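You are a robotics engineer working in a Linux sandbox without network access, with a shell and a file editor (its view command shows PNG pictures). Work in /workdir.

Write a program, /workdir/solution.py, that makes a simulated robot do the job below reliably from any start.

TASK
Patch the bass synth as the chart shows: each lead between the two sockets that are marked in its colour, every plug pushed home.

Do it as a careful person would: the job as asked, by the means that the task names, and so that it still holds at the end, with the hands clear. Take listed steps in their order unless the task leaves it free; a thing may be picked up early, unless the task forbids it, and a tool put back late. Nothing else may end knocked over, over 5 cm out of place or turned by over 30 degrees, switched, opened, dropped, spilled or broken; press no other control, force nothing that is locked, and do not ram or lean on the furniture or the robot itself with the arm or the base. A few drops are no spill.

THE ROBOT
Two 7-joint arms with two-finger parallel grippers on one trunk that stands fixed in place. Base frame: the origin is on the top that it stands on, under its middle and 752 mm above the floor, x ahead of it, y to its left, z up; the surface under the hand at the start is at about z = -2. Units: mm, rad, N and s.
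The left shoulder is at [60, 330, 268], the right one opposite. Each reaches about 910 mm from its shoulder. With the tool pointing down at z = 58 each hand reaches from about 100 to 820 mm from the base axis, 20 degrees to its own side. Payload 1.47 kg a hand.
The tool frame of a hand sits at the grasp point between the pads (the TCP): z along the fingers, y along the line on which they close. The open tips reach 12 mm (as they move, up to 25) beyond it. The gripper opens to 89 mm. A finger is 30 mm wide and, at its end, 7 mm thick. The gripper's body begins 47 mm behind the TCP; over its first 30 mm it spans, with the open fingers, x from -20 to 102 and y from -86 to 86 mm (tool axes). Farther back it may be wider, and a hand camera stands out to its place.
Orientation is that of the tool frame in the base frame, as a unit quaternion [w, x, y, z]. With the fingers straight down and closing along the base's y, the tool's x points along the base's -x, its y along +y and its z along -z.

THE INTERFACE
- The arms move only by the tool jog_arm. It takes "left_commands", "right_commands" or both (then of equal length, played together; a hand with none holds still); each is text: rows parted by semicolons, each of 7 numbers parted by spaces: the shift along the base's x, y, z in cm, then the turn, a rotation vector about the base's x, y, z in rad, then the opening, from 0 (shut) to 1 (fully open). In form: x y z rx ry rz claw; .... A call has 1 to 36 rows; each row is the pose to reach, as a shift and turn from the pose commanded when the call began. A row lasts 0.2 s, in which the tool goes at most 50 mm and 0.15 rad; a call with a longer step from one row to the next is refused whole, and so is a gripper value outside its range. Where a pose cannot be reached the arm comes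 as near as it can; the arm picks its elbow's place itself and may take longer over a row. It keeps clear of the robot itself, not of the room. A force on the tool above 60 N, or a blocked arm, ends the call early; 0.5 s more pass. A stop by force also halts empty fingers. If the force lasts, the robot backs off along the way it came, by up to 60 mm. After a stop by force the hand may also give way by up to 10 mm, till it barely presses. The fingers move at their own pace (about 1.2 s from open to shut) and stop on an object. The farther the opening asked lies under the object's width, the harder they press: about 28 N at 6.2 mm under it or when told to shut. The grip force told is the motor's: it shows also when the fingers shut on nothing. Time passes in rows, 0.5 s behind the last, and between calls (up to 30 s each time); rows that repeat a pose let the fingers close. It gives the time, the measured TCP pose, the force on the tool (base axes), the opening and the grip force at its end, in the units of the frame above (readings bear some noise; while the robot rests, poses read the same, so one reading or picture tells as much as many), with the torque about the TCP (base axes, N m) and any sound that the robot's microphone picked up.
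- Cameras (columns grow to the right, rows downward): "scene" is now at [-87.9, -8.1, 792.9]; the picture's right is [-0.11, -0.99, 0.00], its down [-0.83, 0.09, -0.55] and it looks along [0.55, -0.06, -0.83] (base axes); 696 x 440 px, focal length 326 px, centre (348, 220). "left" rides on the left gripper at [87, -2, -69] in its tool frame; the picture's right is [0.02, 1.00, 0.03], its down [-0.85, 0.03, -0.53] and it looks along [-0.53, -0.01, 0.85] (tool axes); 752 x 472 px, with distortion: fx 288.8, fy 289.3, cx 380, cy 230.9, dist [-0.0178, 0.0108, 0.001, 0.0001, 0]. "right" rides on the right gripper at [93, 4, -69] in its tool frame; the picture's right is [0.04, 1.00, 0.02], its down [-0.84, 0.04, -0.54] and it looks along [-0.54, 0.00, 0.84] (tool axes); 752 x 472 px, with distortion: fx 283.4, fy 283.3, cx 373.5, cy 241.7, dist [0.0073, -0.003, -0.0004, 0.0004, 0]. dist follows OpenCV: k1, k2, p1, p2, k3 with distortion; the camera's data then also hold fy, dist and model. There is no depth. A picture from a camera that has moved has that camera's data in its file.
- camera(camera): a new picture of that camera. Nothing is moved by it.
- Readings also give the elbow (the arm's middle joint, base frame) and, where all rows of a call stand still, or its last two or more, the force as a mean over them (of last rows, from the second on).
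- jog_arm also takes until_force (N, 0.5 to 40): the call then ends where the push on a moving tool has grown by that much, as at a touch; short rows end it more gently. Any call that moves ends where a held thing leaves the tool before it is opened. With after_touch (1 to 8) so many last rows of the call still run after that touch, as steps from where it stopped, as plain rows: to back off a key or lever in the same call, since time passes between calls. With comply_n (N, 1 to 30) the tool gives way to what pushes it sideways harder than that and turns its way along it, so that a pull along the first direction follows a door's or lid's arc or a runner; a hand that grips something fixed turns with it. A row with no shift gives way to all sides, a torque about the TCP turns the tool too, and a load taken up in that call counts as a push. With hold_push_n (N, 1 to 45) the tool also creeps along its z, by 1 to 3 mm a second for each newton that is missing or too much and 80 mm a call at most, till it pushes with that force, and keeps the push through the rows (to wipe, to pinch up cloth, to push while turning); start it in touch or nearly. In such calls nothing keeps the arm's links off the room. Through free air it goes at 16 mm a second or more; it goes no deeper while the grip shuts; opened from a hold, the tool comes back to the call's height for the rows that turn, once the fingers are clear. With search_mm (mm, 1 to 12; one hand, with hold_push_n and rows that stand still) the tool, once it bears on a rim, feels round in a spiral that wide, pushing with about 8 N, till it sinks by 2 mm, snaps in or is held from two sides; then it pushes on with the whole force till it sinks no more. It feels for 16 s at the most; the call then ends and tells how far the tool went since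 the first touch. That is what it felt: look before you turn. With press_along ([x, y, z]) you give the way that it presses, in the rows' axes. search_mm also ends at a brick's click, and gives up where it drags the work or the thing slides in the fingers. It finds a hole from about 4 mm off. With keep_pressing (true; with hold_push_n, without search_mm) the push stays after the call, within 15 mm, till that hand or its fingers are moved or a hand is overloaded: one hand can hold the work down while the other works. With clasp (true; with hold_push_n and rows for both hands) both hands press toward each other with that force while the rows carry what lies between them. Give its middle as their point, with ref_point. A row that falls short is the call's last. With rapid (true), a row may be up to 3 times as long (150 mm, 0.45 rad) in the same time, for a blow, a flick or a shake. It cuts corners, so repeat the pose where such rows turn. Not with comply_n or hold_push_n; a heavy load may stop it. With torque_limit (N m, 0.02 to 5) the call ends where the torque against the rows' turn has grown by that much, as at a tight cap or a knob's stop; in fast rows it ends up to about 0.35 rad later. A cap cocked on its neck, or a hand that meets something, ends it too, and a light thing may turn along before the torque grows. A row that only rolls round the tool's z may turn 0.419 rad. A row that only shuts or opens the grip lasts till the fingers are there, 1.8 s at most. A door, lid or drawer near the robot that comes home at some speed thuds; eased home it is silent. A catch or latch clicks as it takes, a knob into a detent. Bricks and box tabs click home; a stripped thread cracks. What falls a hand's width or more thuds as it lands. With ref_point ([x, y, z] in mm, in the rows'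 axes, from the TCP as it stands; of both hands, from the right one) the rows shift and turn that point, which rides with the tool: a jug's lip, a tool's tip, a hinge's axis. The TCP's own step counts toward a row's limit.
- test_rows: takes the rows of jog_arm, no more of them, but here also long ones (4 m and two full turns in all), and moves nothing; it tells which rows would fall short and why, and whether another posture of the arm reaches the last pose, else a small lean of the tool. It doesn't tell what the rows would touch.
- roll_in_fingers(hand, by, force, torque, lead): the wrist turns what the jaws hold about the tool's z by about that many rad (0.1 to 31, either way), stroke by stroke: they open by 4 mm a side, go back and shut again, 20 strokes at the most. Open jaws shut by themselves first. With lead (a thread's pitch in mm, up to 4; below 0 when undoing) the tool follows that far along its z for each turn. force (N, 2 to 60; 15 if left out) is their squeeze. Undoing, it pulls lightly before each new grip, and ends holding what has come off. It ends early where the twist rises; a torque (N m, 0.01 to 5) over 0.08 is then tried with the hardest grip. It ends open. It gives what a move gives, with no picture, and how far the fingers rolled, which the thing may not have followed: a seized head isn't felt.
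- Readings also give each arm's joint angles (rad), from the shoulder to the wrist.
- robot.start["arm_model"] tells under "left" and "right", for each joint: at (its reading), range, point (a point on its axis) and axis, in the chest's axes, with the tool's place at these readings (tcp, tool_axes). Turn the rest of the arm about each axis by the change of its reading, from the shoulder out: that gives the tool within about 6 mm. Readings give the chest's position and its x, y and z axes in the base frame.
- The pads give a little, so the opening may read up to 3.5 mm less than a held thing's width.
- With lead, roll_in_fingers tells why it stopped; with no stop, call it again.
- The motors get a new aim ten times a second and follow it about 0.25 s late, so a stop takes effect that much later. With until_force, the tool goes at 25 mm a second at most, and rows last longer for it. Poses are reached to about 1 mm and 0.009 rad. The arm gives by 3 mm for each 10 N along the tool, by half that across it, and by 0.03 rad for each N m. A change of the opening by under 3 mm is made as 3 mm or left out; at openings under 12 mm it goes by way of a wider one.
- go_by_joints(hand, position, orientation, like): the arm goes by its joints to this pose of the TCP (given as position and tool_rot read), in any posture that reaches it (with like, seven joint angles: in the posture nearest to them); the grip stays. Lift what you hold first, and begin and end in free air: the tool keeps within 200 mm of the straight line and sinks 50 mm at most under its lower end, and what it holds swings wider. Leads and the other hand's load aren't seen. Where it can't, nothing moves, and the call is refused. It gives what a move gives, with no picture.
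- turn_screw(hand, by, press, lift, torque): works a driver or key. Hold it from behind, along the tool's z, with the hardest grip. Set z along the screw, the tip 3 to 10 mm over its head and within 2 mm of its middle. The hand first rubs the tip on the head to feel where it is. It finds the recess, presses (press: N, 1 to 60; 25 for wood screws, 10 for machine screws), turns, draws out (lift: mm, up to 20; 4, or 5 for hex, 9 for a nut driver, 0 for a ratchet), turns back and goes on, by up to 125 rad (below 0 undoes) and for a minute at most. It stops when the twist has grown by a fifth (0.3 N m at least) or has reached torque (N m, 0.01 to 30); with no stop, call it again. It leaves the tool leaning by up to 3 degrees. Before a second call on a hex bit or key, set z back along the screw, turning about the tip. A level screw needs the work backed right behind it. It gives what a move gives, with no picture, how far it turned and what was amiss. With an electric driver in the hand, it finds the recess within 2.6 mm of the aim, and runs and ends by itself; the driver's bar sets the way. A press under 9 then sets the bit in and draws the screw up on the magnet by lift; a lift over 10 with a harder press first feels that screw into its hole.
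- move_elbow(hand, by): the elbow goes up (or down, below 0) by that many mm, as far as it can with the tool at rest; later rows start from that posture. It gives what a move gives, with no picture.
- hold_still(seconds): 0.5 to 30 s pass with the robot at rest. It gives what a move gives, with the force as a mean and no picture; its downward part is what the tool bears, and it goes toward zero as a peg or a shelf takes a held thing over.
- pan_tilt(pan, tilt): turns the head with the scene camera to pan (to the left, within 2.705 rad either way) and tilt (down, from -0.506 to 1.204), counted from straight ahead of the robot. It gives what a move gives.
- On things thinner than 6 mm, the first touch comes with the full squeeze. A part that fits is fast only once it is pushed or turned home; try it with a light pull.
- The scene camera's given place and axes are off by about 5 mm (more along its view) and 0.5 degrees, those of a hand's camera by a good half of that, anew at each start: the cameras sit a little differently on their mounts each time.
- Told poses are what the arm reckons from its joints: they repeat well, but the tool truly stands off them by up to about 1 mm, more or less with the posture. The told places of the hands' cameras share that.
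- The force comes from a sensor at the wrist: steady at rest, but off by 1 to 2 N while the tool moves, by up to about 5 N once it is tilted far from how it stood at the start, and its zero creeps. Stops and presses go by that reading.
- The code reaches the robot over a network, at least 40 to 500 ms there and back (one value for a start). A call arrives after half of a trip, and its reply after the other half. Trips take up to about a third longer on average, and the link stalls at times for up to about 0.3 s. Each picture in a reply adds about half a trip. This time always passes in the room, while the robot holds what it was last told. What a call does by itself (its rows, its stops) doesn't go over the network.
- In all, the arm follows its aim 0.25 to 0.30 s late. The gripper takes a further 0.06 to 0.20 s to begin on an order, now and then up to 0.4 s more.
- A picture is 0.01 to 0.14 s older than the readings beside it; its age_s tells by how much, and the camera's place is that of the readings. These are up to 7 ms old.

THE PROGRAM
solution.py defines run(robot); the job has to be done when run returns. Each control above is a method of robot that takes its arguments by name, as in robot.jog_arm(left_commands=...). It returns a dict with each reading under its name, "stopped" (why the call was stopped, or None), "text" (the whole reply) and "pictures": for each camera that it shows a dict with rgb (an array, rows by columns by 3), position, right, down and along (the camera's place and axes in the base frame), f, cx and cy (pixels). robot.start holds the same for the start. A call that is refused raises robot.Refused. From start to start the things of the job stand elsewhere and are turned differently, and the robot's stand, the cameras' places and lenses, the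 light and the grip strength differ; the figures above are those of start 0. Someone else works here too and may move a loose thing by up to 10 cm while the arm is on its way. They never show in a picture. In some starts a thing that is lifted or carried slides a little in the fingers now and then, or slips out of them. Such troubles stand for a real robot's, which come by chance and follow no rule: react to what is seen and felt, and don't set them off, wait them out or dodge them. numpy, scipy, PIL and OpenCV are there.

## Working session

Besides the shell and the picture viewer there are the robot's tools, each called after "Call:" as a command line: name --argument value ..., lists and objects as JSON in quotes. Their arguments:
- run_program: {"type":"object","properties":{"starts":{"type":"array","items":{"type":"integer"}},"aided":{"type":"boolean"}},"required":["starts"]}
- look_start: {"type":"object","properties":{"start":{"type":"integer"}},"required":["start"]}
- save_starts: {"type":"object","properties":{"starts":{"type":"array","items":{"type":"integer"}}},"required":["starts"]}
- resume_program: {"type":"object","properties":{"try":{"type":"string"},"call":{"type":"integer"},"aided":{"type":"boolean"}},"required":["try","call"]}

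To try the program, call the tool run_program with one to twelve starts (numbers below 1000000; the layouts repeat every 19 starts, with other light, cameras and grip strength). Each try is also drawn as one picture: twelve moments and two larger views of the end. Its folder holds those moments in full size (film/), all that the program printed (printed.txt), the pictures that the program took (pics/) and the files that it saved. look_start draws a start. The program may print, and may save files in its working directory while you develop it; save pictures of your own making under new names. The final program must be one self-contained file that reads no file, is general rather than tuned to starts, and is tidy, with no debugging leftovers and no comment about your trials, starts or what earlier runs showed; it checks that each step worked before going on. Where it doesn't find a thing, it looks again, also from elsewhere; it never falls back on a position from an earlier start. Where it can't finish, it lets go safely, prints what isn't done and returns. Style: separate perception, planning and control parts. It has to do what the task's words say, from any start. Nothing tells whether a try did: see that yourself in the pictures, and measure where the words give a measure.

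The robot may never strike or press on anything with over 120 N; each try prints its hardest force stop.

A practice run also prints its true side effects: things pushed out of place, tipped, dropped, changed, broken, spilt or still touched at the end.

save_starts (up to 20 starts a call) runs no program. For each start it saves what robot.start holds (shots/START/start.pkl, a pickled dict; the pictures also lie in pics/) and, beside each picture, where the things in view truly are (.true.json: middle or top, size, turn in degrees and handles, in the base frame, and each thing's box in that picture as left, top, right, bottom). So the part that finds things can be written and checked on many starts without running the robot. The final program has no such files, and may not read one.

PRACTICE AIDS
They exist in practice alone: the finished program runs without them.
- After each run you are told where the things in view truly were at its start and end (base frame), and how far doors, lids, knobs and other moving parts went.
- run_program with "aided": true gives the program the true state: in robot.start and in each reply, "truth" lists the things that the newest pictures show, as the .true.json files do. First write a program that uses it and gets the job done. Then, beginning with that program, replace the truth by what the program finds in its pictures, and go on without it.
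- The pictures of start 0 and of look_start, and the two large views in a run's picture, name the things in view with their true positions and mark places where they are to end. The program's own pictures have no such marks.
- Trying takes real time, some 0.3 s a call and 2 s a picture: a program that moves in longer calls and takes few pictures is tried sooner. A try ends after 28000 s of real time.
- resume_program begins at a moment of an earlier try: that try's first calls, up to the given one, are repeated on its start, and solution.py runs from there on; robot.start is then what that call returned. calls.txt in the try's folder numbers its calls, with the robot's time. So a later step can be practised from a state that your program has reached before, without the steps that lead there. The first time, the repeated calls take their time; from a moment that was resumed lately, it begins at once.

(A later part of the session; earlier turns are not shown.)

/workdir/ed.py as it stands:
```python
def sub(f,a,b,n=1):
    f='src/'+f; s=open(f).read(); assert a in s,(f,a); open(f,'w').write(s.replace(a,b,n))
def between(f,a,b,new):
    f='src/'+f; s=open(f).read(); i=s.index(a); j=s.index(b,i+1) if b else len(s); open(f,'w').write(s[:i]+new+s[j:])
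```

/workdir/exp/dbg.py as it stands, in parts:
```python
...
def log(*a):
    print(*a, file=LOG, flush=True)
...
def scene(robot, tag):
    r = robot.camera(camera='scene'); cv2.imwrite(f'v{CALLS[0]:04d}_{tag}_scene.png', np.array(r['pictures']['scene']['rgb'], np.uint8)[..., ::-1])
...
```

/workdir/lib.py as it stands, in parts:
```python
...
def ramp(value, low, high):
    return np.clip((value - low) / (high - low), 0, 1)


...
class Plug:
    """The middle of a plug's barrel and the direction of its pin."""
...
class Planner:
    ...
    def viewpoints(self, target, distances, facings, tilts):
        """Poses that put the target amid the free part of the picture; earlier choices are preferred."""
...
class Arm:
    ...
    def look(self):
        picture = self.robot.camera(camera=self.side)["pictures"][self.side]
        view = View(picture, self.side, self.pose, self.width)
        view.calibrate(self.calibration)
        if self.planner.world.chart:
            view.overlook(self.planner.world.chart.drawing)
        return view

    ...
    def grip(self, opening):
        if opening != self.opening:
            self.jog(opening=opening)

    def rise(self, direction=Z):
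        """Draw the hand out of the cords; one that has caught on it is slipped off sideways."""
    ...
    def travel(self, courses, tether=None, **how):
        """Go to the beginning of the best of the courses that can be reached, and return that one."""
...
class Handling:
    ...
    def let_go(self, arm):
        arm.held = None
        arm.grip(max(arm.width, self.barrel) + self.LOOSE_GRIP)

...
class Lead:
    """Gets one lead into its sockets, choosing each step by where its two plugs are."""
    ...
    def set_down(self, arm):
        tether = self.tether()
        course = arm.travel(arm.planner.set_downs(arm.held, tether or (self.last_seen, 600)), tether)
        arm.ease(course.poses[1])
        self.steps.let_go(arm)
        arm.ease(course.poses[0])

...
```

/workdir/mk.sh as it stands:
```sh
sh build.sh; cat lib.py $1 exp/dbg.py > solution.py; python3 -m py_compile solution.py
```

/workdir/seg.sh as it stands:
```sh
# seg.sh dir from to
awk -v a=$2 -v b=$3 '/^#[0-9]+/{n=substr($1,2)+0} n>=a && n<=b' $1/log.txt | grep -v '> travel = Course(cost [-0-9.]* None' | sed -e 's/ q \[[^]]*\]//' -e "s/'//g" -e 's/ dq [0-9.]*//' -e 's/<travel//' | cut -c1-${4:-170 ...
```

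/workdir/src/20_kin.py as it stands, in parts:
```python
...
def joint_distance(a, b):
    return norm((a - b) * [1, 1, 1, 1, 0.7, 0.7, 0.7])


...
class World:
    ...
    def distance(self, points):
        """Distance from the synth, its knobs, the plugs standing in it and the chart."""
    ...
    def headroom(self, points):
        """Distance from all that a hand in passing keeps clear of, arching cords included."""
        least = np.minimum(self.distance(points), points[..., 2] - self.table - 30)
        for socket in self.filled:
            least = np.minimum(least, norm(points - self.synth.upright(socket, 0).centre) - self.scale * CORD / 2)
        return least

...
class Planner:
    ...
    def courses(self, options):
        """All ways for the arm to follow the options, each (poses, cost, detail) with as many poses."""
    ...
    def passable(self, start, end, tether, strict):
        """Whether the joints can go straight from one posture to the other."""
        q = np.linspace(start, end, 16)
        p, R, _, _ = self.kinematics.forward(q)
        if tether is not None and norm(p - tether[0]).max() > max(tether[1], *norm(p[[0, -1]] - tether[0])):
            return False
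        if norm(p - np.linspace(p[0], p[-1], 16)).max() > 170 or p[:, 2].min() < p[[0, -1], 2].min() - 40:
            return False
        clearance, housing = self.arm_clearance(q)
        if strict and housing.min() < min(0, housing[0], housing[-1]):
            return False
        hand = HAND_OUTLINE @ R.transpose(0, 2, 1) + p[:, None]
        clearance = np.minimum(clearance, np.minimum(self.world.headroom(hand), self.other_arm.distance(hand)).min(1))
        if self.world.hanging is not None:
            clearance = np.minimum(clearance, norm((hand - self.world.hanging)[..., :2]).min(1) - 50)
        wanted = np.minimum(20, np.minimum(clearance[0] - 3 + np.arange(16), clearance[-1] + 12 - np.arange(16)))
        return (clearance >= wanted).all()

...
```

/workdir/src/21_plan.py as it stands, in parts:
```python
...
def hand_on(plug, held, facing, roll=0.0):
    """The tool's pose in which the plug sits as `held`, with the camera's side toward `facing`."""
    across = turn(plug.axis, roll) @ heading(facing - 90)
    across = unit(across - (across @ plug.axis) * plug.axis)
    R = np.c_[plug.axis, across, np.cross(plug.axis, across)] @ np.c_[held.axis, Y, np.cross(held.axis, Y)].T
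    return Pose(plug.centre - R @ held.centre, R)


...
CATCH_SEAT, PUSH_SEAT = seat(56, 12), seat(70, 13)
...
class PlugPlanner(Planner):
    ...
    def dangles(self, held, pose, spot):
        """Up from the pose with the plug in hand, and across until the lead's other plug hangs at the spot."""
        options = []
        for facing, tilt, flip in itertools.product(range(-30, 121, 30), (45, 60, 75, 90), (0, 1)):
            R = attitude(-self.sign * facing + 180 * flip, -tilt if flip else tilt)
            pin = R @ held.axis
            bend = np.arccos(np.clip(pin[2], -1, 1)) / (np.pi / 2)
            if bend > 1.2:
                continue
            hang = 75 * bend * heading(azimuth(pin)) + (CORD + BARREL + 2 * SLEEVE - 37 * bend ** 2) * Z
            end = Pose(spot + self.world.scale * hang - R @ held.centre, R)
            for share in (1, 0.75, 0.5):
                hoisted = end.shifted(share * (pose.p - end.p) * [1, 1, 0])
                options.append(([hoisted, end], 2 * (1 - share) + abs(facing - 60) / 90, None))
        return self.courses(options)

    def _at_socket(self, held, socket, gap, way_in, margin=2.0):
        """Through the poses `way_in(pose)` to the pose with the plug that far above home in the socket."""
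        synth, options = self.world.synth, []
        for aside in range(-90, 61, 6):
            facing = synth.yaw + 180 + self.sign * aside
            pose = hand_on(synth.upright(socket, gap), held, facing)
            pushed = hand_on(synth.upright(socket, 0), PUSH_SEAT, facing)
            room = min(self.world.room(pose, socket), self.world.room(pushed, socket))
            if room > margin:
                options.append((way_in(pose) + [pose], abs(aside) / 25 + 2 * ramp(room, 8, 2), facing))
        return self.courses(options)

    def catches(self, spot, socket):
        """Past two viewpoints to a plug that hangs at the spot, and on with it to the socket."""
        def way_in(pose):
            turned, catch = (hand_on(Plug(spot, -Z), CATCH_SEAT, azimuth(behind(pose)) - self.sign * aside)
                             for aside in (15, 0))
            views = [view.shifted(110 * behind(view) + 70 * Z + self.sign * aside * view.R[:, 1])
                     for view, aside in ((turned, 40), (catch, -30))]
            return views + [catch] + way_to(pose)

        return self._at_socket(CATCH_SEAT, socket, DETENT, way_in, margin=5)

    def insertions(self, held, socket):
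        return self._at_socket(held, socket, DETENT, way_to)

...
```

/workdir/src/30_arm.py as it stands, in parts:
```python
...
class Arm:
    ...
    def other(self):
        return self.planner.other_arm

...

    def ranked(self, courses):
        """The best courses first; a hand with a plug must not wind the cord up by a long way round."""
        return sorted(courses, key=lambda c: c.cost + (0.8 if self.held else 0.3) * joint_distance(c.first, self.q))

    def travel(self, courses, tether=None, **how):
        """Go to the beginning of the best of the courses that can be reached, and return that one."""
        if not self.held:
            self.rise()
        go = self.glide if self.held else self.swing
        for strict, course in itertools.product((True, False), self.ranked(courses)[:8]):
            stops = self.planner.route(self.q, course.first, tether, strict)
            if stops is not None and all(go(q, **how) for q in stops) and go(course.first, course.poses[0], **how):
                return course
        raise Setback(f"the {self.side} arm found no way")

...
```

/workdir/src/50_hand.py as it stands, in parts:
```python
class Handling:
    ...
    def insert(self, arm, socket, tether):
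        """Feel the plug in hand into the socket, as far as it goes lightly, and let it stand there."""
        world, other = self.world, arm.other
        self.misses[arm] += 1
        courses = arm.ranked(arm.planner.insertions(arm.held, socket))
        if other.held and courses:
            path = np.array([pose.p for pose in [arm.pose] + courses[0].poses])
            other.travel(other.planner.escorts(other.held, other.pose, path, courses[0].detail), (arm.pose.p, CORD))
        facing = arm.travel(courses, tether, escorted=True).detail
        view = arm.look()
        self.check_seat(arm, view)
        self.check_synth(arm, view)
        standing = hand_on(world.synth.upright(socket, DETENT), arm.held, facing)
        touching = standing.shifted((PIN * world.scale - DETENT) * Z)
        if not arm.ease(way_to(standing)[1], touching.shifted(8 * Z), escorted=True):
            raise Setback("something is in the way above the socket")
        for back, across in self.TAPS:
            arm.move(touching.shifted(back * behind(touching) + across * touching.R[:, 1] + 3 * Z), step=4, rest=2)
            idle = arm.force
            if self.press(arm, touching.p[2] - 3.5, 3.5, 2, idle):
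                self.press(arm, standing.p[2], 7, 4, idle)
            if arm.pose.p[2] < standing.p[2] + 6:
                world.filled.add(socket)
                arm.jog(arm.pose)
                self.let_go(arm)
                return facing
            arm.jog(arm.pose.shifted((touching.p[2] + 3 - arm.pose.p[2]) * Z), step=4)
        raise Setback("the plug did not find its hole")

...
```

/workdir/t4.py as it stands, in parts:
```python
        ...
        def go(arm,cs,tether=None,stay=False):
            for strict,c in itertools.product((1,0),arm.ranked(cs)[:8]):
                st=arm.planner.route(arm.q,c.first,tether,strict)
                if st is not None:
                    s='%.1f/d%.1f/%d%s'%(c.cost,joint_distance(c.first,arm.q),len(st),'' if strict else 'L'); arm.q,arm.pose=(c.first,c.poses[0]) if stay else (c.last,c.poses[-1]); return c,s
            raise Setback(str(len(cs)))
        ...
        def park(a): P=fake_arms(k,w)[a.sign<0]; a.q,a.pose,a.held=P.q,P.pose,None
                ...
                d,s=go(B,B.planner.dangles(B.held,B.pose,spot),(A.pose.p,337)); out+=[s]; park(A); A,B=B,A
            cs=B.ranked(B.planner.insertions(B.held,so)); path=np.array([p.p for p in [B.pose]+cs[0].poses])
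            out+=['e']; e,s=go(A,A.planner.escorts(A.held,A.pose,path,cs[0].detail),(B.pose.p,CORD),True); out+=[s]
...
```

```bash
cd /workdir && cat > e.py <<'EOF'
from ed import *
sub('21_plan.py','DETENT, way_in, margin=5)','DETENT, way_in, margin=3.5)')
sub('21_plan.py','2 * ramp(room, 8, 2)','2 * ramp(room, 7, 2)')
sub('21_plan.py','abs(facing - 60) / 90','abs(facing - 60) / 45')
sub('20_kin.py','''        clearance = np.minimum(clearance, np.minimum(self.world.headroom(hand), self.other_arm.distance(hand)).min(1))
''','''        free = self.world.headroom(hand) if strict or tether is None else self.world.distance(hand) - 30
        clearance = np.minimum(clearance, np.minimum(free, self.other_arm.distance(hand)).min(1))
''')
sub('30_arm.py','''    def ranked(self, courses):
        """The best courses first; a hand with a plug must not wind the cord up by a long way round."""
        return sorted(courses, key=lambda c: c.cost + (0.8 if self.held else 0.3) * joint_distance(c.first, self.q))
''','''    def ranked(self, courses, tied):
        """The best courses first; a hand tied by a cord must not wind it up by a long way round."""
        return sorted(courses, key=lambda c: c.cost + (0.8 if tied else 0.3) * joint_distance(c.first, self.q))
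''')
sub('30_arm.py','''        for strict, course in itertools.product((True, False), self.ranked(courses)[:8]):
''','''        courses = self.ranked(courses, tether or self.held and self.other.held)
        for strict, course in itertools.product((True, False), courses[:8]):
''')
sub('50_hand.py','arm.ranked(arm.planner.insertions(arm.held, socket))','arm.ranked(arm.planner.insertions(arm.held, socket), tied=True)')
EOF
python3 e.py; sed -i 's/arm.ranked(cs)\[:8\]/arm.ranked(cs,tether or arm.held and arm.other.held)[:8]/; s/B.ranked(B.planner.insertions(B.held,so))/B.ranked(B.planner.insertions(B.held,so),1)/' t4.py; time (python3 t4.py 1 4 7 > v/a.txt & python3 t4.py 8 10 11 > v/b.txt; wait); cat v/a.txt v/b.txt
```

```text
1 y g 1.5/d2.3/0 60 d 0.2/d1.9/0 c 0.3/d2.1/0L 180 e 0.0/d0.8/0 B 0.0/d0.3/0 A 0.0/d1.5/1 180
1 p g 1.4/d4.1/0 60 d 0.3/d3.2/0 c 1.5/d2.0/0 192 e 0.0/d0.8/0 B 0.0/d0.3/0 A 0.0/d2.1/1 180
1 g g 1.3/d2.2/0 60 d 0.6/d2.0/0 c 0.6/d2.0/0L 192 e 0.0/d1.0/0 B 0.1/d0.5/0 A 0.0/d1.6/1 180
1 o g 1.2/d4.0/0 60 d 1.4/d1.6/0 c 0.3/d2.0/0 186 e 1.6/d0.4/0 B 0.0/d0.2/0 A 0.1/d3.7/0 180
1 b g 1.4/d3.9/0 60 d 1.0/d2.8/1 c 0.4/d2.0/0 186 e 0.7/d1.0/0 B 0.0/d0.4/0 A 0.1/d2.2/1 180
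1 r g 1.1/d2.1/0 60 d 0.4/d2.1/0 c 1.5/d3.2/2 174 e 0.0/d0.9/0 B 0.6/d0.5/0 A 0.1/d1.5/1 180
4 y g 6.0/d1.3/0 150 d 0.3/d1.7/0 c 0.2/d2.1/0 180 SWAP 0.2/d1.4/0 0.0/d1.6/0 d 0.0/d0.1/0 c 0.7/d2.0/0 186 e 0.0/d0.9/0 B 0.0/d0.2/0 A 0.0/d2.1/1 180
4 p g 1.0/d2.2/0 60 d 0.7/d1.2/0 c 0.6/d2.0/0 186 e 0.0/d0.8/0 B 0.0/d0.2/0 A 0.1/d2.1/2 180
4 g g 2.1/d2.9/0 56 d 0.2/d2.4/0 c 0.5/d2.0/0 186 e 0.0/d1.0/0 B 0.1/d0.5/0 A 0.0/d1.9/1 180
4 o g 1.5/d2.0/0 60 d 0.7/d1.4/0 c 0.3/d2.0/0 186 e 0.6/d0.8/0 B 0.0/d0.5/0 A 0.0/d2.2/1 180
4 b g 1.3/d3.8/0 60 d 0.5/d3.1/0 c 0.4/d2.0/0 186 e 0.6/d0.8/0 B 0.4/d0.6/0 A 0.0/d2.3/0 180
4 r g 1.6/d3.1/0 60 d 0.6/d3.0/0 c 0.4/d2.0/0 186 e 0.0/d1.0/0 B 0.0/d0.4/0 A 0.0/d1.8/1 180
7 p g 0.0/d1.9/0 60 d 0.1/d1.3/0 c 0.3/d1.9/0 180 e 0.5/d1.1/0 B 0.1/d0.6/0 A 0.8/d1.7/1 162
7 o g 0.2/d1.8/0 60 d 0.2/d1.3/0 c 0.8/d2.0/0 186 e 0.0/d0.8/0 B 0.0/d0.3/0 A 0.0/d2.0/1 180
7 b g 1.3/d1.8/0 60 d 0.2/d1.4/0 c 0.6/d2.0/0 186 e 0.0/d0.7/0 B 0.0/d0.2/0 A 0.0/d2.0/2 180
8 y g 0.5/d2.6/0 60 d 0.2/d2.1/0 c 0.6/d2.1/0L 186 e 0.0/d0.9/0 B 0.1/d0.5/0 A 0.0/d1.8/1 180
8 p g 1.9/d4.1/0L 60 d 1.1/d2.7/0 c 2.6/d2.0/0 192 e 1.0/d1.3/0 B 0.2/d0.3/0 A 0.0/d2.1/1 180
8 g g 0.9/d2.4/0 60 d 0.3/d2.1/0 c 0.6/d2.1/0L 186 e 0.0/d0.9/0 B 0.3/d0.6/0 A 0.2/d1.9/1 180
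8 o g 1.6/d3.8/0L 60 d 1.2/d1.5/0 c 2.0/d2.1/0 198 e 1.1/d0.6/0 B 0.7/d0.8/0 A 0.4/d3.6/1 186
8 b g 2.0/d1.9/0 60 d 1.2/d2.4/1 c 1.7/d2.0/0 186 e 1.3/d0.8/0 B 1.5/d0.9/0 A 1.2/d2.2/0 180
8 r g 1.5/d2.3/0 60 d 0.4/d2.0/0 c 0.9/d2.1/0L 186 e 0.0/d1.0/0 B 0.5/d0.7/0 A 0.2/d1.5/1 180
10 y g 1.6/d2.4/0 60 d 0.3/d2.0/0 c 0.3/d1.9/0 174 e 0.0/d0.6/0 B 0.0/d0.2/0 A 0.2/d1.8/0 180
10 p g 0.0/d1.9/0 60 d 0.1/d1.3/0 c 0.6/d2.0/0 168 e 0.0/d0.9/0 B 0.1/d0.5/0 A 0.0/d1.7/0L 180
10 g g 2.1/d3.1/0 56 d 0.6/d3.1/0 c 0.3/d1.9/0 180 e 0.0/d0.7/0 B 0.0/d0.2/0 A 0.1/d2.0/1 180
10 o g 0.7/d1.7/0 60 d 0.2/d1.7/0 c 0.1/d2.1/0 180 e 0.0/d0.7/0 B 0.0/d0.2/0 A 0.0/d1.7/1 180
10 b g 1.0/d1.8/0 60 d 0.5/d2.0/0 c 0.1/d2.1/0 180 e 0.0/d0.7/0 B 0.0/d0.2/0 A 0.0/d1.8/1 180
10 r g 1.4/d2.9/0 60 d 0.7/d3.3/0 c 0.0/d1.9/0 180 e 0.0/d0.7/0 B 0.0/d0.2/0 A 0.1/d1.7/0 180
11 y g 2.1/d3.1/0 60 d 0.2/d3.2/0 c 0.0/d2.1/0 180 e 0.0/d0.7/0 B 0.0/d0.4/0 A 0.3/d1.8/0 174
11 p g 0.2/d2.1/0 60 d 0.1/d1.0/0 c 3.4/d2.4/0 192 e 1.4/d1.0/0 B 0.8/d1.0/0 A 0.0/d2.2/1 180
11 g g 1.5/d2.9/0 60 d 0.7/d3.0/0 c 0.0/d2.1/0 180 e 0.0/d0.7/0 B 0.0/d0.2/0 A 0.7/d1.8/0 180
11 o g 0.4/d1.9/0 60 d 0.2/d1.6/0 c 0.8/d1.9/0 180 e 0.0/d0.7/0 B 0.7/d0.2/0 A 0.0/d1.5/1 180
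11 b g 0.8/d2.0/0 60 d 0.1/d1.4/0 c 2.4/d2.0/0 192 e 0.0/d0.8/0 B 0.7/d0.3/0 A 0.6/d2.1/1 180
11 r g 1.8/d3.2/0 60 d 0.6/d3.1/0 c 0.7/d2.1/0 180 e 0.0/d0.7/0 B 0.6/d0.3/0 A 1.4/d1.9/0 180
real	1m14.440s
user	2m8.591s
sys	0m2.783s
```

```bash
cd /workdir && cat > e.py <<'EOF'
from ed import *
sub('21_plan.py','''abs(facing - 60) / 45, None))
        return self.courses(options)
''','''abs(facing - 60) / 45, None))
        upright = hand_on(Plug(spot, -Z), CATCH_SEAT, self.world.synth.yaw + 180 + 20 * self.sign)
        courses = self.courses(options)
        for later in sorted(self.courses([([upright], 0, None)]), key=lambda course: course.cost)[:1]:
            for course in courses:
                course.cost += max(joint_distance(course.last, later.last) - 2, 0)
        return courses
''')
EOF
python3 e.py; time (python3 t4.py 1 > v/a.txt & python3 t4.py 8 > v/b.txt; wait); cat v/a.txt v/b.txt
cat > exp/e8.py <<'EOF'
Lead.SETBACKS=5
_p7=Lead.patch
def after(self):
    _p7(self)
    scene(self.arms[0].robot,'after')
    for a in self.arms:
        if a.held:
            try: self.set_down(a)
            except Setback: self.steps.let_go(a)
    if self.colour=='red':
        for arm in self.arms:
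          for f,t in ((170,-20),(110,-20),(60,-15),(170,10)):
            try:
                arm.other.park(); arm.rise(); arm.grip(89)
                arm.travel(arm.planner.viewpoints(self.world.synth.origin+20*Z,[300,330,360],-arm.sign*np.array([f,f-15,f+15])*(1 if f==170 else -1),[t,t+10]))
                arm.look()
            except Setback as e: log(e)
Lead.patch=after
EOF
sh mk.sh exp/e8.py
```

```text
1 y g 1.5/d2.3/0 60 d 0.2/d1.9/0 c 0.3/d2.1/0L 180 e 0.0/d0.8/0 B 0.0/d0.3/0 A 0.0/d1.5/1 180
1 p g 1.4/d4.1/0 60 d 0.3/d3.2/0 c 1.5/d2.0/0 192 e 0.0/d0.8/0 B 0.0/d0.3/0 A 0.0/d2.1/1 180
1 g g 1.3/d2.2/0 60 d 0.6/d2.0/0 c 0.6/d2.0/0L 192 e 0.0/d1.0/0 B 0.1/d0.5/0 A 0.0/d1.6/1 180
1 o g 1.2/d4.0/0 60 d 1.0/d2.9/0 c 0.3/d2.0/0 186 e 1.2/d0.4/0 B 0.0/d0.2/0 A 0.1/d2.3/1 180
1 b g 1.4/d3.9/0 60 d 1.0/d2.8/1 c 0.4/d2.0/0 186 e 0.7/d1.0/0 B 0.0/d0.4/0 A 0.1/d2.2/1 180
1 r g 1.1/d2.1/0 60 d 0.4/d2.1/0 c 1.5/d3.2/2 174 e 0.0/d0.9/0 B 0.6/d0.5/0 A 0.1/d1.5/1 180
8 y g 0.5/d2.6/0 60 d 0.2/d2.1/0 c 0.6/d2.1/0L 186 e 0.0/d0.9/0 B 0.1/d0.5/0 A 0.0/d1.8/1 180
8 p g 1.9/d4.1/0L 60 d 1.1/d2.7/0 c 2.6/d2.0/0 192 e 1.0/d1.3/0 B 0.2/d0.3/0 A 0.0/d2.1/1 180
8 g g 0.9/d2.4/0 60 d 0.3/d2.1/0 c 0.6/d2.1/0L 186 e 0.0/d0.9/0 B 0.3/d0.6/0 A 0.2/d1.9/1 180
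8 o g 1.6/d3.8/0L 60 d 1.3/d2.7/1 c 0.6/d2.0/0 180 e 0.8/d1.9/0 B 0.7/d0.5/0 A 0.4/d2.1/1 186
8 b g 2.0/d1.9/0 60 d 1.2/d2.4/1 c 1.7/d2.0/0 186 e 1.3/d0.8/0 B 1.5/d0.9/0 A 1.2/d2.2/0 180
8 r g 1.5/d2.3/0 60 d 0.4/d2.0/0 c 0.9/d2.1/0L 186 e 0.0/d1.0/0 B 0.5/d0.7/0 A 0.2/d1.5/1 180
real	0m33.055s
user	0m56.146s
sys	0m2.303s
```

Call:
run_program --starts '[0,2,4,5,8,11]' --aided true

```text
start 0: the program ran to its end; ended at 3189 s after 1678 calls; force stops 0; side effects: synth blue lead b was dropped, not set down; picture: runs/016_start0/film.png
truly, at the start (base frame, mm): red patch lead middle [561.0, -459.0, 4.0]; red jack plug middle [467.0, -547.0, 5.0], turned -56.0 degrees; red jack plug middle [444.0, -513.0, 5.0], turned -56.0 degrees; yellow patch lead middle [577.0, -353.0, 3.0]; yellow jack plug middle [455.0, -305.0, 5.0], turned -126.0 degrees; yellow jack plug middle [480.0, -271.0, 5.0], turned -128.0 degrees; green patch lead middle [522.0, -392.0, 2.0]; green jack plug middle [396.0, -422.0, 5.0], turned -88.0 degrees; green jack plug middle [394.0, -382.0, 5.0], turned -87.0 degrees; blue patch lead middle [364.0, 285.0, 1.0]; blue jack plug middle [399.0, 161.0, 5.0], turned 4.0 degrees; blue jack plug middle [357.0, 158.0, 5.0], turned 2.0 degrees; orange patch lead middle [444.0, 286.0, 1.0]; orange jack plug middle [473.0, 160.0, 5.0], turned 1.0 degrees; orange jack plug middle [431.0, 159.0, 5.0], turned -1.0 degrees; purple patch lead middle [578.0, 285.0, 1.0]
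truly, at the end (base frame, mm): red patch lead middle [437.0, -419.0, 7.0]; red jack plug middle [462.0, -319.0, 6.0], turned -165.0 degrees; red jack plug middle [532.0, -319.0, 5.0], turned 143.0 degrees; yellow patch lead middle [589.0, -145.0, 174.0]; yellow jack plug middle [556.0, -108.0, 65.0], turned 34.0 degrees; yellow jack plug middle [553.0, -187.0, 65.0], turned -37.0 degrees; green patch lead middle [475.0, -397.0, 3.0]; green jack plug middle [429.0, -352.0, 5.0], turned -121.0 degrees; green jack plug middle [620.0, -341.0, 6.0], turned -91.0 degrees; blue patch lead middle [515.0, 153.0, 19.0]; blue jack plug middle [507.0, 134.0, 5.0], turned 113.0 degrees; blue jack plug middle [448.0, 143.0, 5.0], turned -148.0 degrees; orange patch lead middle [461.0, 241.0, 2.0]; orange jack plug middle [541.0, 192.0, 5.0], turned 148.0 degrees; orange jack plug middle [468.0, 216.0, 6.0], turned -57.0 degrees; purple patch lead middle [546.0, 142.0, 42.0]
yellow lead: the plug did not find its hole
yellow done 215 410.0
purple lead: the plug did not find its hole
purple lead: the plug did not find its hole
purple lead: the plug did not find its hole
purple lead: the lead has caught on something
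purple lead: the lead has caught on something
purple NOT DONE 467 900.4
green lead: the plug did not find its hole
green lead: the plug did not find its hole
green lead: the plug did not find its hole
green lead: the lead has caught on something
green lead: the lead has caught on something
green NOT DONE 734 1403.2
orange lead: the plug did not find its hole
orange lead: the plug did not find its hole
orange lead: the plug did not find its hole
orange lead: the plug did not find its hole
orange lead: no plug hangs under the hand
orange NOT DONE 1142 2196.2
blue lead: the plug did not find its hole
blue lead: the plug did not find its hole
blue lead: the plug did not find its hole
blue lead: the lead has caught on something
blue lead: the lead has caught on something
blue NOT DONE 1397 2659.8
red lead: the plug did not find its hole
red lead: the plug did not find its hole
red lead: the plug did not find its hole
red lead: the lead has caught on something
red lead: the lead has caught on something
red NOT DONE 1678 3188.3
real 6330 s, cpu 57 s

start 2: the program ran to its end; ended at 1735 s after 909 calls; force stops 6, the hardest at 71 N; side effects: none; picture: runs/016_start2/film.png
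truly, at the start (base frame, mm): red patch lead middle [632.0, -335.0, -2.0]; red jack plug middle [507.0, -357.0, 2.0], turned -92.0 degrees; red jack plug middle [508.0, -316.0, 2.0], turned -93.0 degrees; yellow patch lead middle [579.0, -130.0, 6.0]; yellow jack plug middle [463.0, -183.0, 2.0], turned -76.0 degrees; yellow jack plug middle [454.0, -145.0, 2.0], turned -76.0 degrees; green patch lead middle [547.0, -247.0, -2.0]; green jack plug middle [425.0, -286.0, 2.0], turned -84.0 degrees; green jack plug middle [421.0, -245.0, 2.0], turned -86.0 degrees; blue patch lead middle [355.0, 400.0, -2.0]; blue jack plug middle [379.0, 275.0, 2.0], turned -1.0 degrees; blue jack plug middle [338.0, 275.0, 2.0], turned -3.0 degrees; orange patch lead middle [428.0, 443.0, -2.0]; orange jack plug middle [451.0, 318.0, 2.0], turned -2.0 degrees; orange jack plug middle [410.0, 319.0, 2.0], turned -3.0 degrees; purple patch lead middle [596.0, 445.0, -2.0]
truly, at the end (base frame, mm): red patch lead middle [587.0, -20.0, 103.0]; red jack plug middle [550.0, 57.0, 58.0], turned -54.0 degrees; red jack plug middle [558.0, -55.0, 58.0], turned 132.0 degrees; yellow patch lead middle [606.0, 448.0, -1.0]; yellow jack plug middle [644.0, 330.0, 2.0], turned 109.0 degrees; yellow jack plug middle [476.0, 446.0, 2.0], turned -83.0 degrees; green patch lead middle [584.0, 78.0, 173.0]; green jack plug middle [602.0, 98.0, 58.0], turned 41.0 degrees; green jack plug middle [553.0, 19.0, 58.0], turned -33.0 degrees; blue patch lead middle [594.0, 157.0, 179.0]; blue jack plug middle [545.0, 132.0, 58.0], turned -39.0 degrees; blue jack plug middle [597.0, 173.0, 58.0], turned -79.0 degrees; orange patch lead middle [601.0, 119.0, 178.0]; orange jack plug middle [548.0,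 94.0, 58.0], turned -41.0 degrees; orange jack plug middle [600.0, 135.0, 58.0], turned -82.0 degrees; purple patch lead middle [600.0, 39.0, 140.0]
yellow lead: the lead has caught on something
yellow lead: the lead has caught on something
yellow lead: the lead has caught on something
yellow lead: the lead has caught on something
yellow lead: the lead has caught on something
yellow NOT DONE 101 176.6
purple done 198 381.4
green done 315 612.8
orange lead: the plug did not find its hole
orange done 479 908.7
blue lead: the plug did not find its hole
blue done 644 1205.7
red lead: no plug hangs under the hand
red lead: no plug hangs under the hand
red lead: no plug hangs under the hand
red done 909 1734.5
real 3244 s, cpu 61 s

start 4: the program ran to its end; ended at 2588 s after 1334 calls; force stops 0; side effects: synth yellow lead a was dropped, not set down; picture: runs/016_start4/film.png
truly, at the start (base frame, mm): red patch lead middle [549.0, -273.0, -4.0]; red jack plug middle [435.0, -337.0, 0.0], turned -72.0 degrees; red jack plug middle [421.0, -298.0, 0.0], turned -74.0 degrees; yellow patch lead middle [539.0, -126.0, -4.0]; yellow jack plug middle [409.0, -143.0, 0.0], turned -94.0 degrees; yellow jack plug middle [412.0, -100.0, 0.0], turned -97.0 degrees; green patch lead middle [592.0, -179.0, -1.0]; green jack plug middle [468.0, -223.0, 0.0], turned -82.0 degrees; green jack plug middle [463.0, -183.0, 0.0], turned -83.0 degrees; blue patch lead middle [390.0, 464.0, -4.0]; blue jack plug middle [392.0, 333.0, 0.0], turned -10.0 degrees; blue jack plug middle [352.0, 340.0, 0.0], turned -12.0 degrees; orange patch lead middle [446.0, 495.0, -2.0]; orange jack plug middle [473.0, 367.0, 0.0], turned 0.0 degrees; orange jack plug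 middle [432.0, 366.0, 0.0], turned 0.0 degrees; purple patch lead middle [522.0, 482.0, -3.0]
truly, at the end (base frame, mm): red patch lead middle [461.0, -2.0, 97.0]; red jack plug middle [463.0, -35.0, 63.0], turned -47.0 degrees; red jack plug middle [475.0, 90.0, 63.0], turned 0.0 degrees; yellow patch lead middle [441.0, -93.0, 34.0]; yellow jack plug middle [586.0, -127.0, 0.0], turned -125.0 degrees; yellow jack plug middle [509.0, -96.0, 21.0], turned -68.0 degrees; green patch lead middle [545.0, -244.0, 1.0]; green jack plug middle [613.0, -91.0, 1.0], turned -7.0 degrees; green jack plug middle [375.0, -235.0, 5.0], turned 71.0 degrees; blue patch lead middle [409.0, 427.0, 13.0]; blue jack plug middle [459.0, 388.0, 1.0], turned -16.0 degrees; blue jack plug middle [482.0, 413.0, 0.0], turned 162.0 degrees; orange patch lead middle [528.0, 150.0, 189.0]; orange jack plug middle [479.0, 131.0, 63.0], turned -38.0 degrees; orange jack plug middle [543.0, 167.0, 63.0], turned -102.0 degrees; purple patch lead middle [598.0, 162.0, 37.0]
yellow lead: the lead has caught on something
yellow lead: the lead has caught on something
yellow lead: the lead has caught on something
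yellow lead: the lead has caught on something
yellow lead: the lead has caught on something
yellow NOT DONE 100 215.7
purple lead: the plug did not find its hole
purple lead: the plug did not find its hole
purple lead: the plug did not find its hole
purple lead: the lead has caught on something
purple lead: the lead has caught on something
purple NOT DONE 355 680.4
green lead: the plug did not find its hole
green lead: the plug did not find its hole
green lead: the plug did not find its hole
green lead: the lead has caught on something
green lead: the lead has caught on something
green NOT DONE 612 1154.1
orange lead: the plug did not find its hole
orange done 793 1504.3
blue lead: the plug did not find its hole
blue lead: the plug did not find its hole
blue lead: the plug did not find its hole
blue lead: the plug did not find its hole
blue lead: the lead has caught on something
blue NOT DONE 1204 2298.0
red done 1334 2588.0
real 5268 s, cpu 53 s

start 5: the program ran to its end; ended at 1896 s after 1001 calls; force stops 1, the hardest at 60 N; side effects: none; picture: runs/016_start5/film.png
truly, at the start (base frame, mm): red patch lead middle [554.0, -383.0, 4.0]; red jack plug middle [450.0, -460.0, 6.0], turned -62.0 degrees; red jack plug middle [431.0, -425.0, 6.0], turned -62.0 degrees; yellow patch lead middle [557.0, -276.0, 2.0]; yellow jack plug middle [426.0, -280.0, 6.0], turned -101.0 degrees; yellow jack plug middle [433.0, -240.0, 6.0], turned -102.0 degrees; green patch lead middle [555.0, -336.0, 5.0]; green jack plug middle [429.0, -373.0, 6.0], turned -86.0 degrees; green jack plug middle [426.0, -332.0, 6.0], turned -86.0 degrees; blue patch lead middle [322.0, 317.0, 2.0]; blue jack plug middle [374.0, 195.0, 6.0], turned 5.0 degrees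; blue jack plug middle [330.0, 192.0, 6.0], turned 3.0 degrees; orange patch lead middle [404.0, 356.0, 2.0]; orange jack plug middle [443.0, 231.0, 6.0], turned 5.0 degrees; orange jack plug middle [401.0, 226.0, 6.0], turned 3.0 degrees; purple patch lead middle [456.0, 313.0, 7.0]
truly, at the end (base frame, mm): red patch lead middle [553.0, -100.0, 156.0]; red jack plug middle [566.0, -75.0, 71.0], turned -28.0 degrees; red jack plug middle [519.0, -31.0, 69.0], turned 27.0 degrees; yellow patch lead middle [633.0, -126.0, 91.0]; yellow jack plug middle [584.0, -154.0, 69.0], turned -39.0 degrees; yellow jack plug middle [581.0, -71.0, 69.0], turned 42.0 degrees; green patch lead middle [519.0, -43.0, 92.0]; green jack plug middle [520.0, -73.0, 69.0], turned -36.0 degrees; green jack plug middle [578.0, 12.0, 69.0], turned -9.0 degrees; blue patch lead middle [578.0, 81.0, 190.0]; blue jack plug middle [516.0, 52.0, 69.0], turned -46.0 degrees; blue jack plug middle [575.0, 95.0, 69.0], turned -113.0 degrees; orange patch lead middle [568.0, 33.0, 194.0]; orange jack plug middle [517.0, 10.0, 69.0], turned -44.0 degrees; orange jack plug middle [576.0, 54.0, 69.0], turned -83.0 degrees; purple patch lead middle [575.0, -100.0, 191.0]
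yellow done 132 268.3
purple lead: the plug did not find its hole
purple done 308 593.0
green done 416 826.3
orange done 558 1095.5
blue done 660 1316.7
red lead: the plug did not find its hole
red lead: the plug did not find its hole
red lead: the fingers did not close on the plug alone
red lead: the plug could not be pulled out
red lead: the plug could not be pulled out
red NOT DONE 1001 1896.0
real 3804 s, cpu 46 s

start 8: the program ran to its end; ended at 1802 s after 825 calls; force stops 1, the hardest at 60 N; side effects: none; picture: runs/016_start8/film.png
truly, at the start (base frame, mm): red patch lead middle [549.0, -287.0, 3.0]; red jack plug middle [420.0, -290.0, 6.0], turned -101.0 degrees; red jack plug middle [428.0, -249.0, 6.0], turned -102.0 degrees; yellow patch lead middle [575.0, -89.0, 3.0]; yellow jack plug middle [447.0, -98.0, 6.0], turned -98.0 degrees; yellow jack plug middle [453.0, -58.0, 6.0], turned -99.0 degrees; green patch lead middle [543.0, -166.0, 3.0]; green jack plug middle [416.0, -186.0, 6.0], turned -93.0 degrees; green jack plug middle [419.0, -144.0, 6.0], turned -95.0 degrees; blue patch lead middle [368.0, 547.0, 2.0]; blue jack plug middle [373.0, 419.0, 6.0], turned -9.0 degrees; blue jack plug middle [332.0, 425.0, 6.0], turned -11.0 degrees; orange patch lead middle [417.0, 537.0, 5.0]; orange jack plug middle [452.0, 414.0, 6.0], turned 4.0 degrees; orange jack plug middle [412.0, 411.0, 6.0], turned 4.0 degrees; purple patch lead middle [622.0, 493.0, 3.0]
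truly, at the end (base frame, mm): red patch lead middle [503.0, 91.0, 157.0]; red jack plug middle [463.0, 152.0, 65.0], turned 25.0 degrees; red jack plug middle [446.0, 37.0, 64.0], turned -47.0 degrees; yellow patch lead middle [551.0, 41.0, 94.0]; yellow jack plug middle [501.0, 30.0, 64.0], turned -50.0 degrees; yellow jack plug middle [512.0, 106.0, 64.0], turned 38.0 degrees; green patch lead middle [506.0, 214.0, 99.0]; green jack plug middle [523.0, 182.0, 64.0], turned 35.0 degrees; green jack plug middle [457.0, 114.0, 64.0], turned -46.0 degrees; blue patch lead middle [526.0, 252.0, 184.0]; blue jack plug middle [473.0, 228.0, 64.0], turned -49.0 degrees; blue jack plug middle [534.0, 258.0, 64.0], turned -85.0 degrees; orange patch lead middle [342.0, -68.0, 33.0]; orange jack plug middle [424.0, -119.0, 6.0], turned -30.0 degrees; orange jack plug middle [406.0, 80.0, 66.0], turned -179.0 degrees; purple patch lead middle [434.0, 94.0, 66.0]
yellow done 135 285.6
purple lead: the lead has caught on something
purple lead: the lead has caught on something
purple lead: the lead has caught on something
purple lead: the lead has caught on something
purple lead: the lead has caught on something
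purple NOT DONE 209 476.5
green lead: the plug did not find its hole
green done 382 815.5
orange lead: the lead has caught on something
orange lead: the lead has caught on something
orange lead: the lead has caught on something
orange lead: the lead has caught on something
orange lead: the lead has caught on something
orange NOT DONE 456 1030.5
blue done 563 1296.4
red lead: the plug is not home yet
red lead: the plug is not home yet
red lead: the plug is not home yet
red lead: the plug is not home yet
red lead: the plug is not home yet
red NOT DONE 825 1801.5
real 3503 s, cpu 60 s

start 11: the program ran to its end; ended at 2489 s after 1235 calls; force stops 0; side effects: none; picture: runs/016_start11/film.png
truly, at the start (base frame, mm): red patch lead middle [543.0, -577.0, -5.0]; red jack plug middle [416.0, -574.0, -1.0], turned -103.0 degrees; red jack plug middle [425.0, -534.0, -1.0], turned -105.0 degrees; yellow patch lead middle [513.0, -379.0, -5.0]; yellow jack plug middle [387.0, -393.0, -1.0], turned -96.0 degrees; yellow jack plug middle [391.0, -352.0, -1.0], turned -97.0 degrees; green patch lead middle [487.0, -447.0, -4.0]; green jack plug middle [361.0, -467.0, -1.0], turned -93.0 degrees; green jack plug middle [363.0, -425.0, -1.0], turned -94.0 degrees; blue patch lead middle [362.0, 190.0, -5.0]; blue jack plug middle [384.0, 64.0, -1.0], turned -2.0 degrees; blue jack plug middle [342.0, 66.0, -1.0], turned -4.0 degrees; orange patch lead middle [445.0, 240.0, -4.0]; orange jack plug middle [460.0, 114.0, -1.0], turned -3.0 degrees; orange jack plug middle [418.0, 116.0, -1.0], turned -6.0 degrees; purple patch lead middle [509.0, 214.0, -4.0]
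truly, at the end (base frame, mm): red patch lead middle [410.0, -241.0, 88.0]; red jack plug middle [416.0, -274.0, 59.0], turned 32.0 degrees; red jack plug middle [441.0, -164.0, 55.0], turned 1.0 degrees; yellow patch lead middle [443.0, -273.0, 71.0]; yellow jack plug middle [469.0, -286.0, 55.0], turned -56.0 degrees; yellow jack plug middle [486.0, -212.0, 55.0], turned -8.0 degrees; green patch lead middle [465.0, -216.0, 91.0]; green jack plug middle [433.0, -200.0, 55.0], turned -56.0 degrees; green jack plug middle [502.0, -139.0, 55.0], turned 9.0 degrees; blue patch lead middle [503.0, -77.0, 179.0]; blue jack plug middle [457.0, -90.0, 55.0], turned -77.0 degrees; blue jack plug middle [519.0, -65.0, 55.0], turned -99.0 degrees; orange patch lead middle [493.0, -114.0, 177.0]; orange jack plug middle [449.0, -127.0, 55.0], turned -59.0 degrees; orange jack plug middle [511.0, -102.0, 55.0], turned -80.0 degrees; purple patch lead middle [431.0, -220.0, 65.0]
yellow lead: the plug did not find its hole
yellow lead: the plug did not find its hole
yellow done 298 547.5
purple lead: the plug did not find its hole
purple lead: the plug did not find its hole
purple lead: the plug did not find its hole
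purple lead: the plug did not find its hole
purple lead: the plug did not find its hole
purple NOT DONE 755 1445.9
green done 879 1709.5
orange done 979 1937.7
blue done 1079 2163.5
red done 1235 2488.4
real 5245 s, cpu 56 s
```

```bash
cd /workdir; grep -n '!! insert\|=====' runs/016_start0/log.txt | head -8; sh seg.sh runs/016_start0 240 300 150
```

```text
43:===== yellow
265:===== purple
548:===== green
846:===== orange
1317:===== blue
1601:===== red
#241 498.7 r catch<hand_over [429.5, -81.4, 321.6] F [0.0, 0.3, -0.5] w 49.9   
#242 501.3 r catch<hand_over [474.1, -83.6, 321.6] F [-0.2, 0.1, -0.4] w 49.9   
   pic v0243_catch 501.3
   > shifted [0.7 0.7] q1.00
#244 503.6 r grip<pinch<close_on [474.1, -83.6, 321.5] F [0.0, 0.2, -0.4] w 13.6   
   pic v0245_catch 503.6
   > shifted [-0.2  0.2] q0.96
#246 515.0 l glide [644.4, 29.4, 588.0] F [-0.4, -0.2, 0.0] w 13.6  {until_force: 4.0} 
#247 519.2 r glide [479.3, -144.8, 260.0] F [0.1, 0.4, -0.2] w 13.6 other [648.7, -33.0, 527.2] [-0.4, 0.2, 0.0]  {until_force: 4.0} 
   > travel = Course(cost 0.1 178.19 z [ 0.6 -0.  -0.8])
   pic v0248_insert 519.2
   > shifted [-0.1 -0.1] q0.97
   > locate = [Synth([529.  -67.   59.5] -1.8) 0.96]
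#249 526.9 r insert [539.9, -147.0, 126.0] F [0.5, 0.1, 0.0] w 13.6 other [710.5, -34.0, 393.2] [-0.8, -0.1, 0.1]  {until_force: 4.0} 
#250 528.5 r insert [542.8, -147.3, 120.8] F [0.1, 0.3, -0.3] w 13.6   
#251 529.7 r press<insert [542.7, -147.2, 119.6] F [0.2, 0.0, -0.3] w 13.6   
#252 531.0 r press<insert [542.8, -147.1, 117.2] F [0.3, 0.2, -0.2] w 13.6   
#253 532.2 r press<insert [542.7, -147.4, 115.9] F [0.2, 0.3, -0.3] w 13.6   
#254 533.4 r press<insert [542.3, -147.1, 113.4] F [-0.1, 0.4, 0.0] w 13.6   
#255 534.6 r press<insert [542.4, -147.0, 110.5] F [-0.2, 0.1, -0.3] w 13.6   
#256 535.8 r press<insert [542.3, -147.1, 108.1] F [-0.6, 0.2, 2.1] w 13.6   
#257 537.0 r press<insert [542.3, -147.0, 107.1] F [-1.8, -0.6, 5.4] w 13.6   
#258 538.3 r press<insert [542.1, -146.9, 106.9] F [0.1, -0.3, 4.8] w 13.6   
#259 539.5 r press<insert [541.9, -147.0, 106.6] F [0.2, 0.1, 5.7] w 13.6   
#260 540.7 r press<insert [541.9, -147.1, 106.6] F [0.4, 0.4, 5.9] w 13.6   
#261 542.7 r insert [542.4, -147.3, 120.6] F [-0.2, 0.1, -0.3] w 13.6   
#262 544.1 r insert [545.5, -147.2, 120.9] F [0.1, 0.3, -0.4] w 13.6   
#263 545.3 r press<insert [545.5, -147.1, 119.4] F [0.1, 0.3, -0.3] w 13.6   
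#264 546.5 r press<insert [545.3, -147.1, 118.0] F [0.0, 0.3, -0.2] w 13.6   
#265 547.8 r press<insert [545.2, -147.0, 117.9] F [-1.5, -0.9, 3.9] w 13.6   
#266 549.0 r insert [544.9, -146.9, 120.6] F [0.3, 0.0, -0.4] w 13.6   
#267 550.6 r insert [539.0, -146.6, 120.7] F [0.1, -0.1, -0.8] w 13.6   
#268 551.7 r press<insert [538.0, -146.6, 119.5] F [0.2, 0.1, -0.4] w 13.6   
#269 553.0 r press<insert [538.3, -146.4, 118.2] F [0.4, -0.2, -0.2] w 13.6   
#270 554.2 r press<insert [538.3, -146.3, 118.1] F [-1.2, -0.9, 3.7] w 13.6   
#271 555.4 r insert [538.2, -146.3, 121.0] F [0.5, 0.0, -0.2] w 13.6   
#272 557.2 r insert [549.5, -147.0, 120.8] F [0.3, 0.2, -0.4] w 13.6   
#273 558.4 r press<insert [549.6, -147.2, 118.5] F [0.2, 0.0, -0.5] w 13.6   
#274 559.6 r press<insert [549.6, -147.1, 118.0] F [0.3, -0.2, 1.5] w 13.6   
#275 560.9 r press<insert [549.5, -147.1, 118.0] F [-0.8, -0.5, 4.2] w 13.6   
#276 562.0 r insert [549.6, -146.9, 120.1] F [0.2, 0.1, -0.6] w 13.6   
#277 564.1 r insert [535.8, -146.6, 121.6] F [0.2, -0.1, -0.5] w 13.6   
#278 565.2 r press<insert [535.5, -146.5, 119.3] F [0.2, 0.0, -0.2] w 13.6   
#279 566.5 r press<insert [535.5, -146.7, 118.0] F [0.3, 0.2, -0.4] w 13.6   
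#280 567.7 r press<insert [535.4, -146.7, 117.9] F [-1.6, -0.7, 3.8] w 13.6   
#281 568.9 r insert [534.9, -146.5, 121.3] F [0.5, 0.0, -0.5] w 13.6   
#282 571.1 r insert [552.7, -147.1, 121.3] F [0.1, 0.0, -0.3] w 13.6   
#283 572.3 r press<insert [552.4, -147.1, 118.8] F [0.2, 0.2, 0.0] w 13.6   
#284 573.5 r press<insert [552.5, -147.0, 118.3] F [0.1, 0.0, 0.8] w 13.6   
#285 574.7 r press<insert [552.6, -146.8, 118.1] F [-1.1, -0.6, 4.1] w 13.6   
#286 575.9 r press<insert [552.6, -147.0, 118.1] F [-0.5, 0.7, 3.5] w 13.6   
#287 577.1 r insert [553.3, -147.7, 120.1] F [0.2, -0.2, -0.4] w 13.6   
#288 578.9 r insert [543.6, -143.6, 121.6] F [0.2, -0.1, -0.4] w 13.6   
#289 580.1 r press<insert [543.7, -143.5, 119.8] F [0.2, 0.1, -0.1] w 13.6   
#290 581.3 r press<insert [543.8, -143.5, 118.4] F [0.4, -0.1, -0.2] w 13.6   
#291 582.5 r press<insert [543.8, -143.5, 118.3] F [-1.2, -1.0, 3.7] w 13.6   
#292 583.7 r insert [543.4, -143.6, 120.7] F [0.1, -0.2, -0.3] w 13.6   
#293 585.3 r insert [543.7, -148.9, 121.5] F [0.0, 0.0, -0.3] w 13.6   
#294 586.5 r press<insert [543.8, -148.9, 119.5] F [0.3, 0.1, -0.4] w 13.6   
#295 587.8 r press<insert [543.7, -148.9, 118.1] F [0.5, 0.0, -0.1] w 13.6   
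#296 589.0 r press<insert [543.7, -148.7, 117.6] F [-1.1, -0.4, 2.9] w 13.6   
#297 590.1 r press<insert [543.7, -148.7, 117.6] F [-1.1, -0.1, 3.0] w 13.6   
#298 591.5 r insert [544.7, -148.0, 121.4] F [0.2, -0.2, -0.5] w 13.6   
#299 593.1 r insert [539.0, -144.1, 120.9] F [0.3, 0.1, -0.5] w 13.6   
#300 594.4 r press<insert [539.4, -143.8, 118.8] F [0.3, -0.1, -0.3] w 13.6   
```

```bash
cd /workdir && cat t7.py; echo; cat t8.py
```

```text
from off import *
import re
ims=[]
for d in sorted(glob.glob('runs/015_*')):
    L=open(d+'/log.txt').read().split('\n')
    for i,l in enumerate(L):
        if 'search_mm' in l:
            ok='did not find' not in L[i+2]
            f=re.search(r'pic (\S+)',L[i-2]).group(1)
            q=float(re.findall(r'[\d.]+',L[i-4])[-1]) if 'locate' in L[i-4] else -1
            if q<0.5: continue
            v=load(f'{d}/{f}.pkl'); w=world_of(v); s=w.scale
            held=Plug(*v.d['held']); p=held.to_base(v.tool); tip=p.centre+44*s*p.axis
            S=w.synth.point(SOCKET_VU); k=norm(S-tip).argmin()
            went=re.search(r'touch: (\[.*?\])',l)
            print(d[-7:],f,ok,v.side,SOCKETS[k],'lean %.0f depth %.1f'%(np.degrees(np.arctan2(held.axis[2],held.axis[0])),depth_of(held)),held.centre,went and went.group(1),'FORCE' in L[i-1],q)
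            if not ok:
                im=draw(v,[p],s); cv2.circle(im,tuple((v.pixel(S[k])*16).round().astype(int)),24,(255,0,0),-1,cv2.LINE_AA,4)
                c=crop(im,v.pixel(p.centre+15*p.axis),75,2); cv2.putText(c,d[-7:]+f[:5],(3,14),0,0.5,(255,255,0),1); ims.append(c)
tile(ims,5,'v/t.jpg')

from off import *
import re
for d in sorted(glob.glob('runs/015_*')):
    L=open(d+'/log.txt').read().split('\n')
    for i,l in enumerate(L):
        if 'search_mm' in l:
            ok='did not find' not in L[i+2]
            f=re.search(r'pic (\S+)',L[i-2]).group(1)
            q=float(re.findall(r'[\d.]+',L[i-4])[-1]) if 'locate' in L[i-4] else -1
            if q<0.5: continue
            x=pickle.load(open(f'{d}/{f}.pkl','rb')); tool=Pose(*x['tool']); s=x['synth'][2]
            held=Plug(*x['held']); p=held.to_base(tool)
            T=[t for t in x['truth'] if 'plug' in t['name'] and norm(np.array(t['centre'])-p.centre)<40]
            if not T: continue
            t=min(T,key=lambda t:norm(np.array(t['centre'])-p.centre))
            back=heading(azimuth(tool.R[:,0])); e=np.array(t['centre'])-(p.centre+9*s*p.axis)
            print(d[-7:],f[:5],'ok ' if ok else 'BAD','lean %.0f'%np.degrees(np.arctan2(held.axis[2],held.axis[0])),'err back/side/up',np.array([e@back,e@np.cross(Z,back),e[2]]),'tilt',t.get('tilt'))
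print(t)
```

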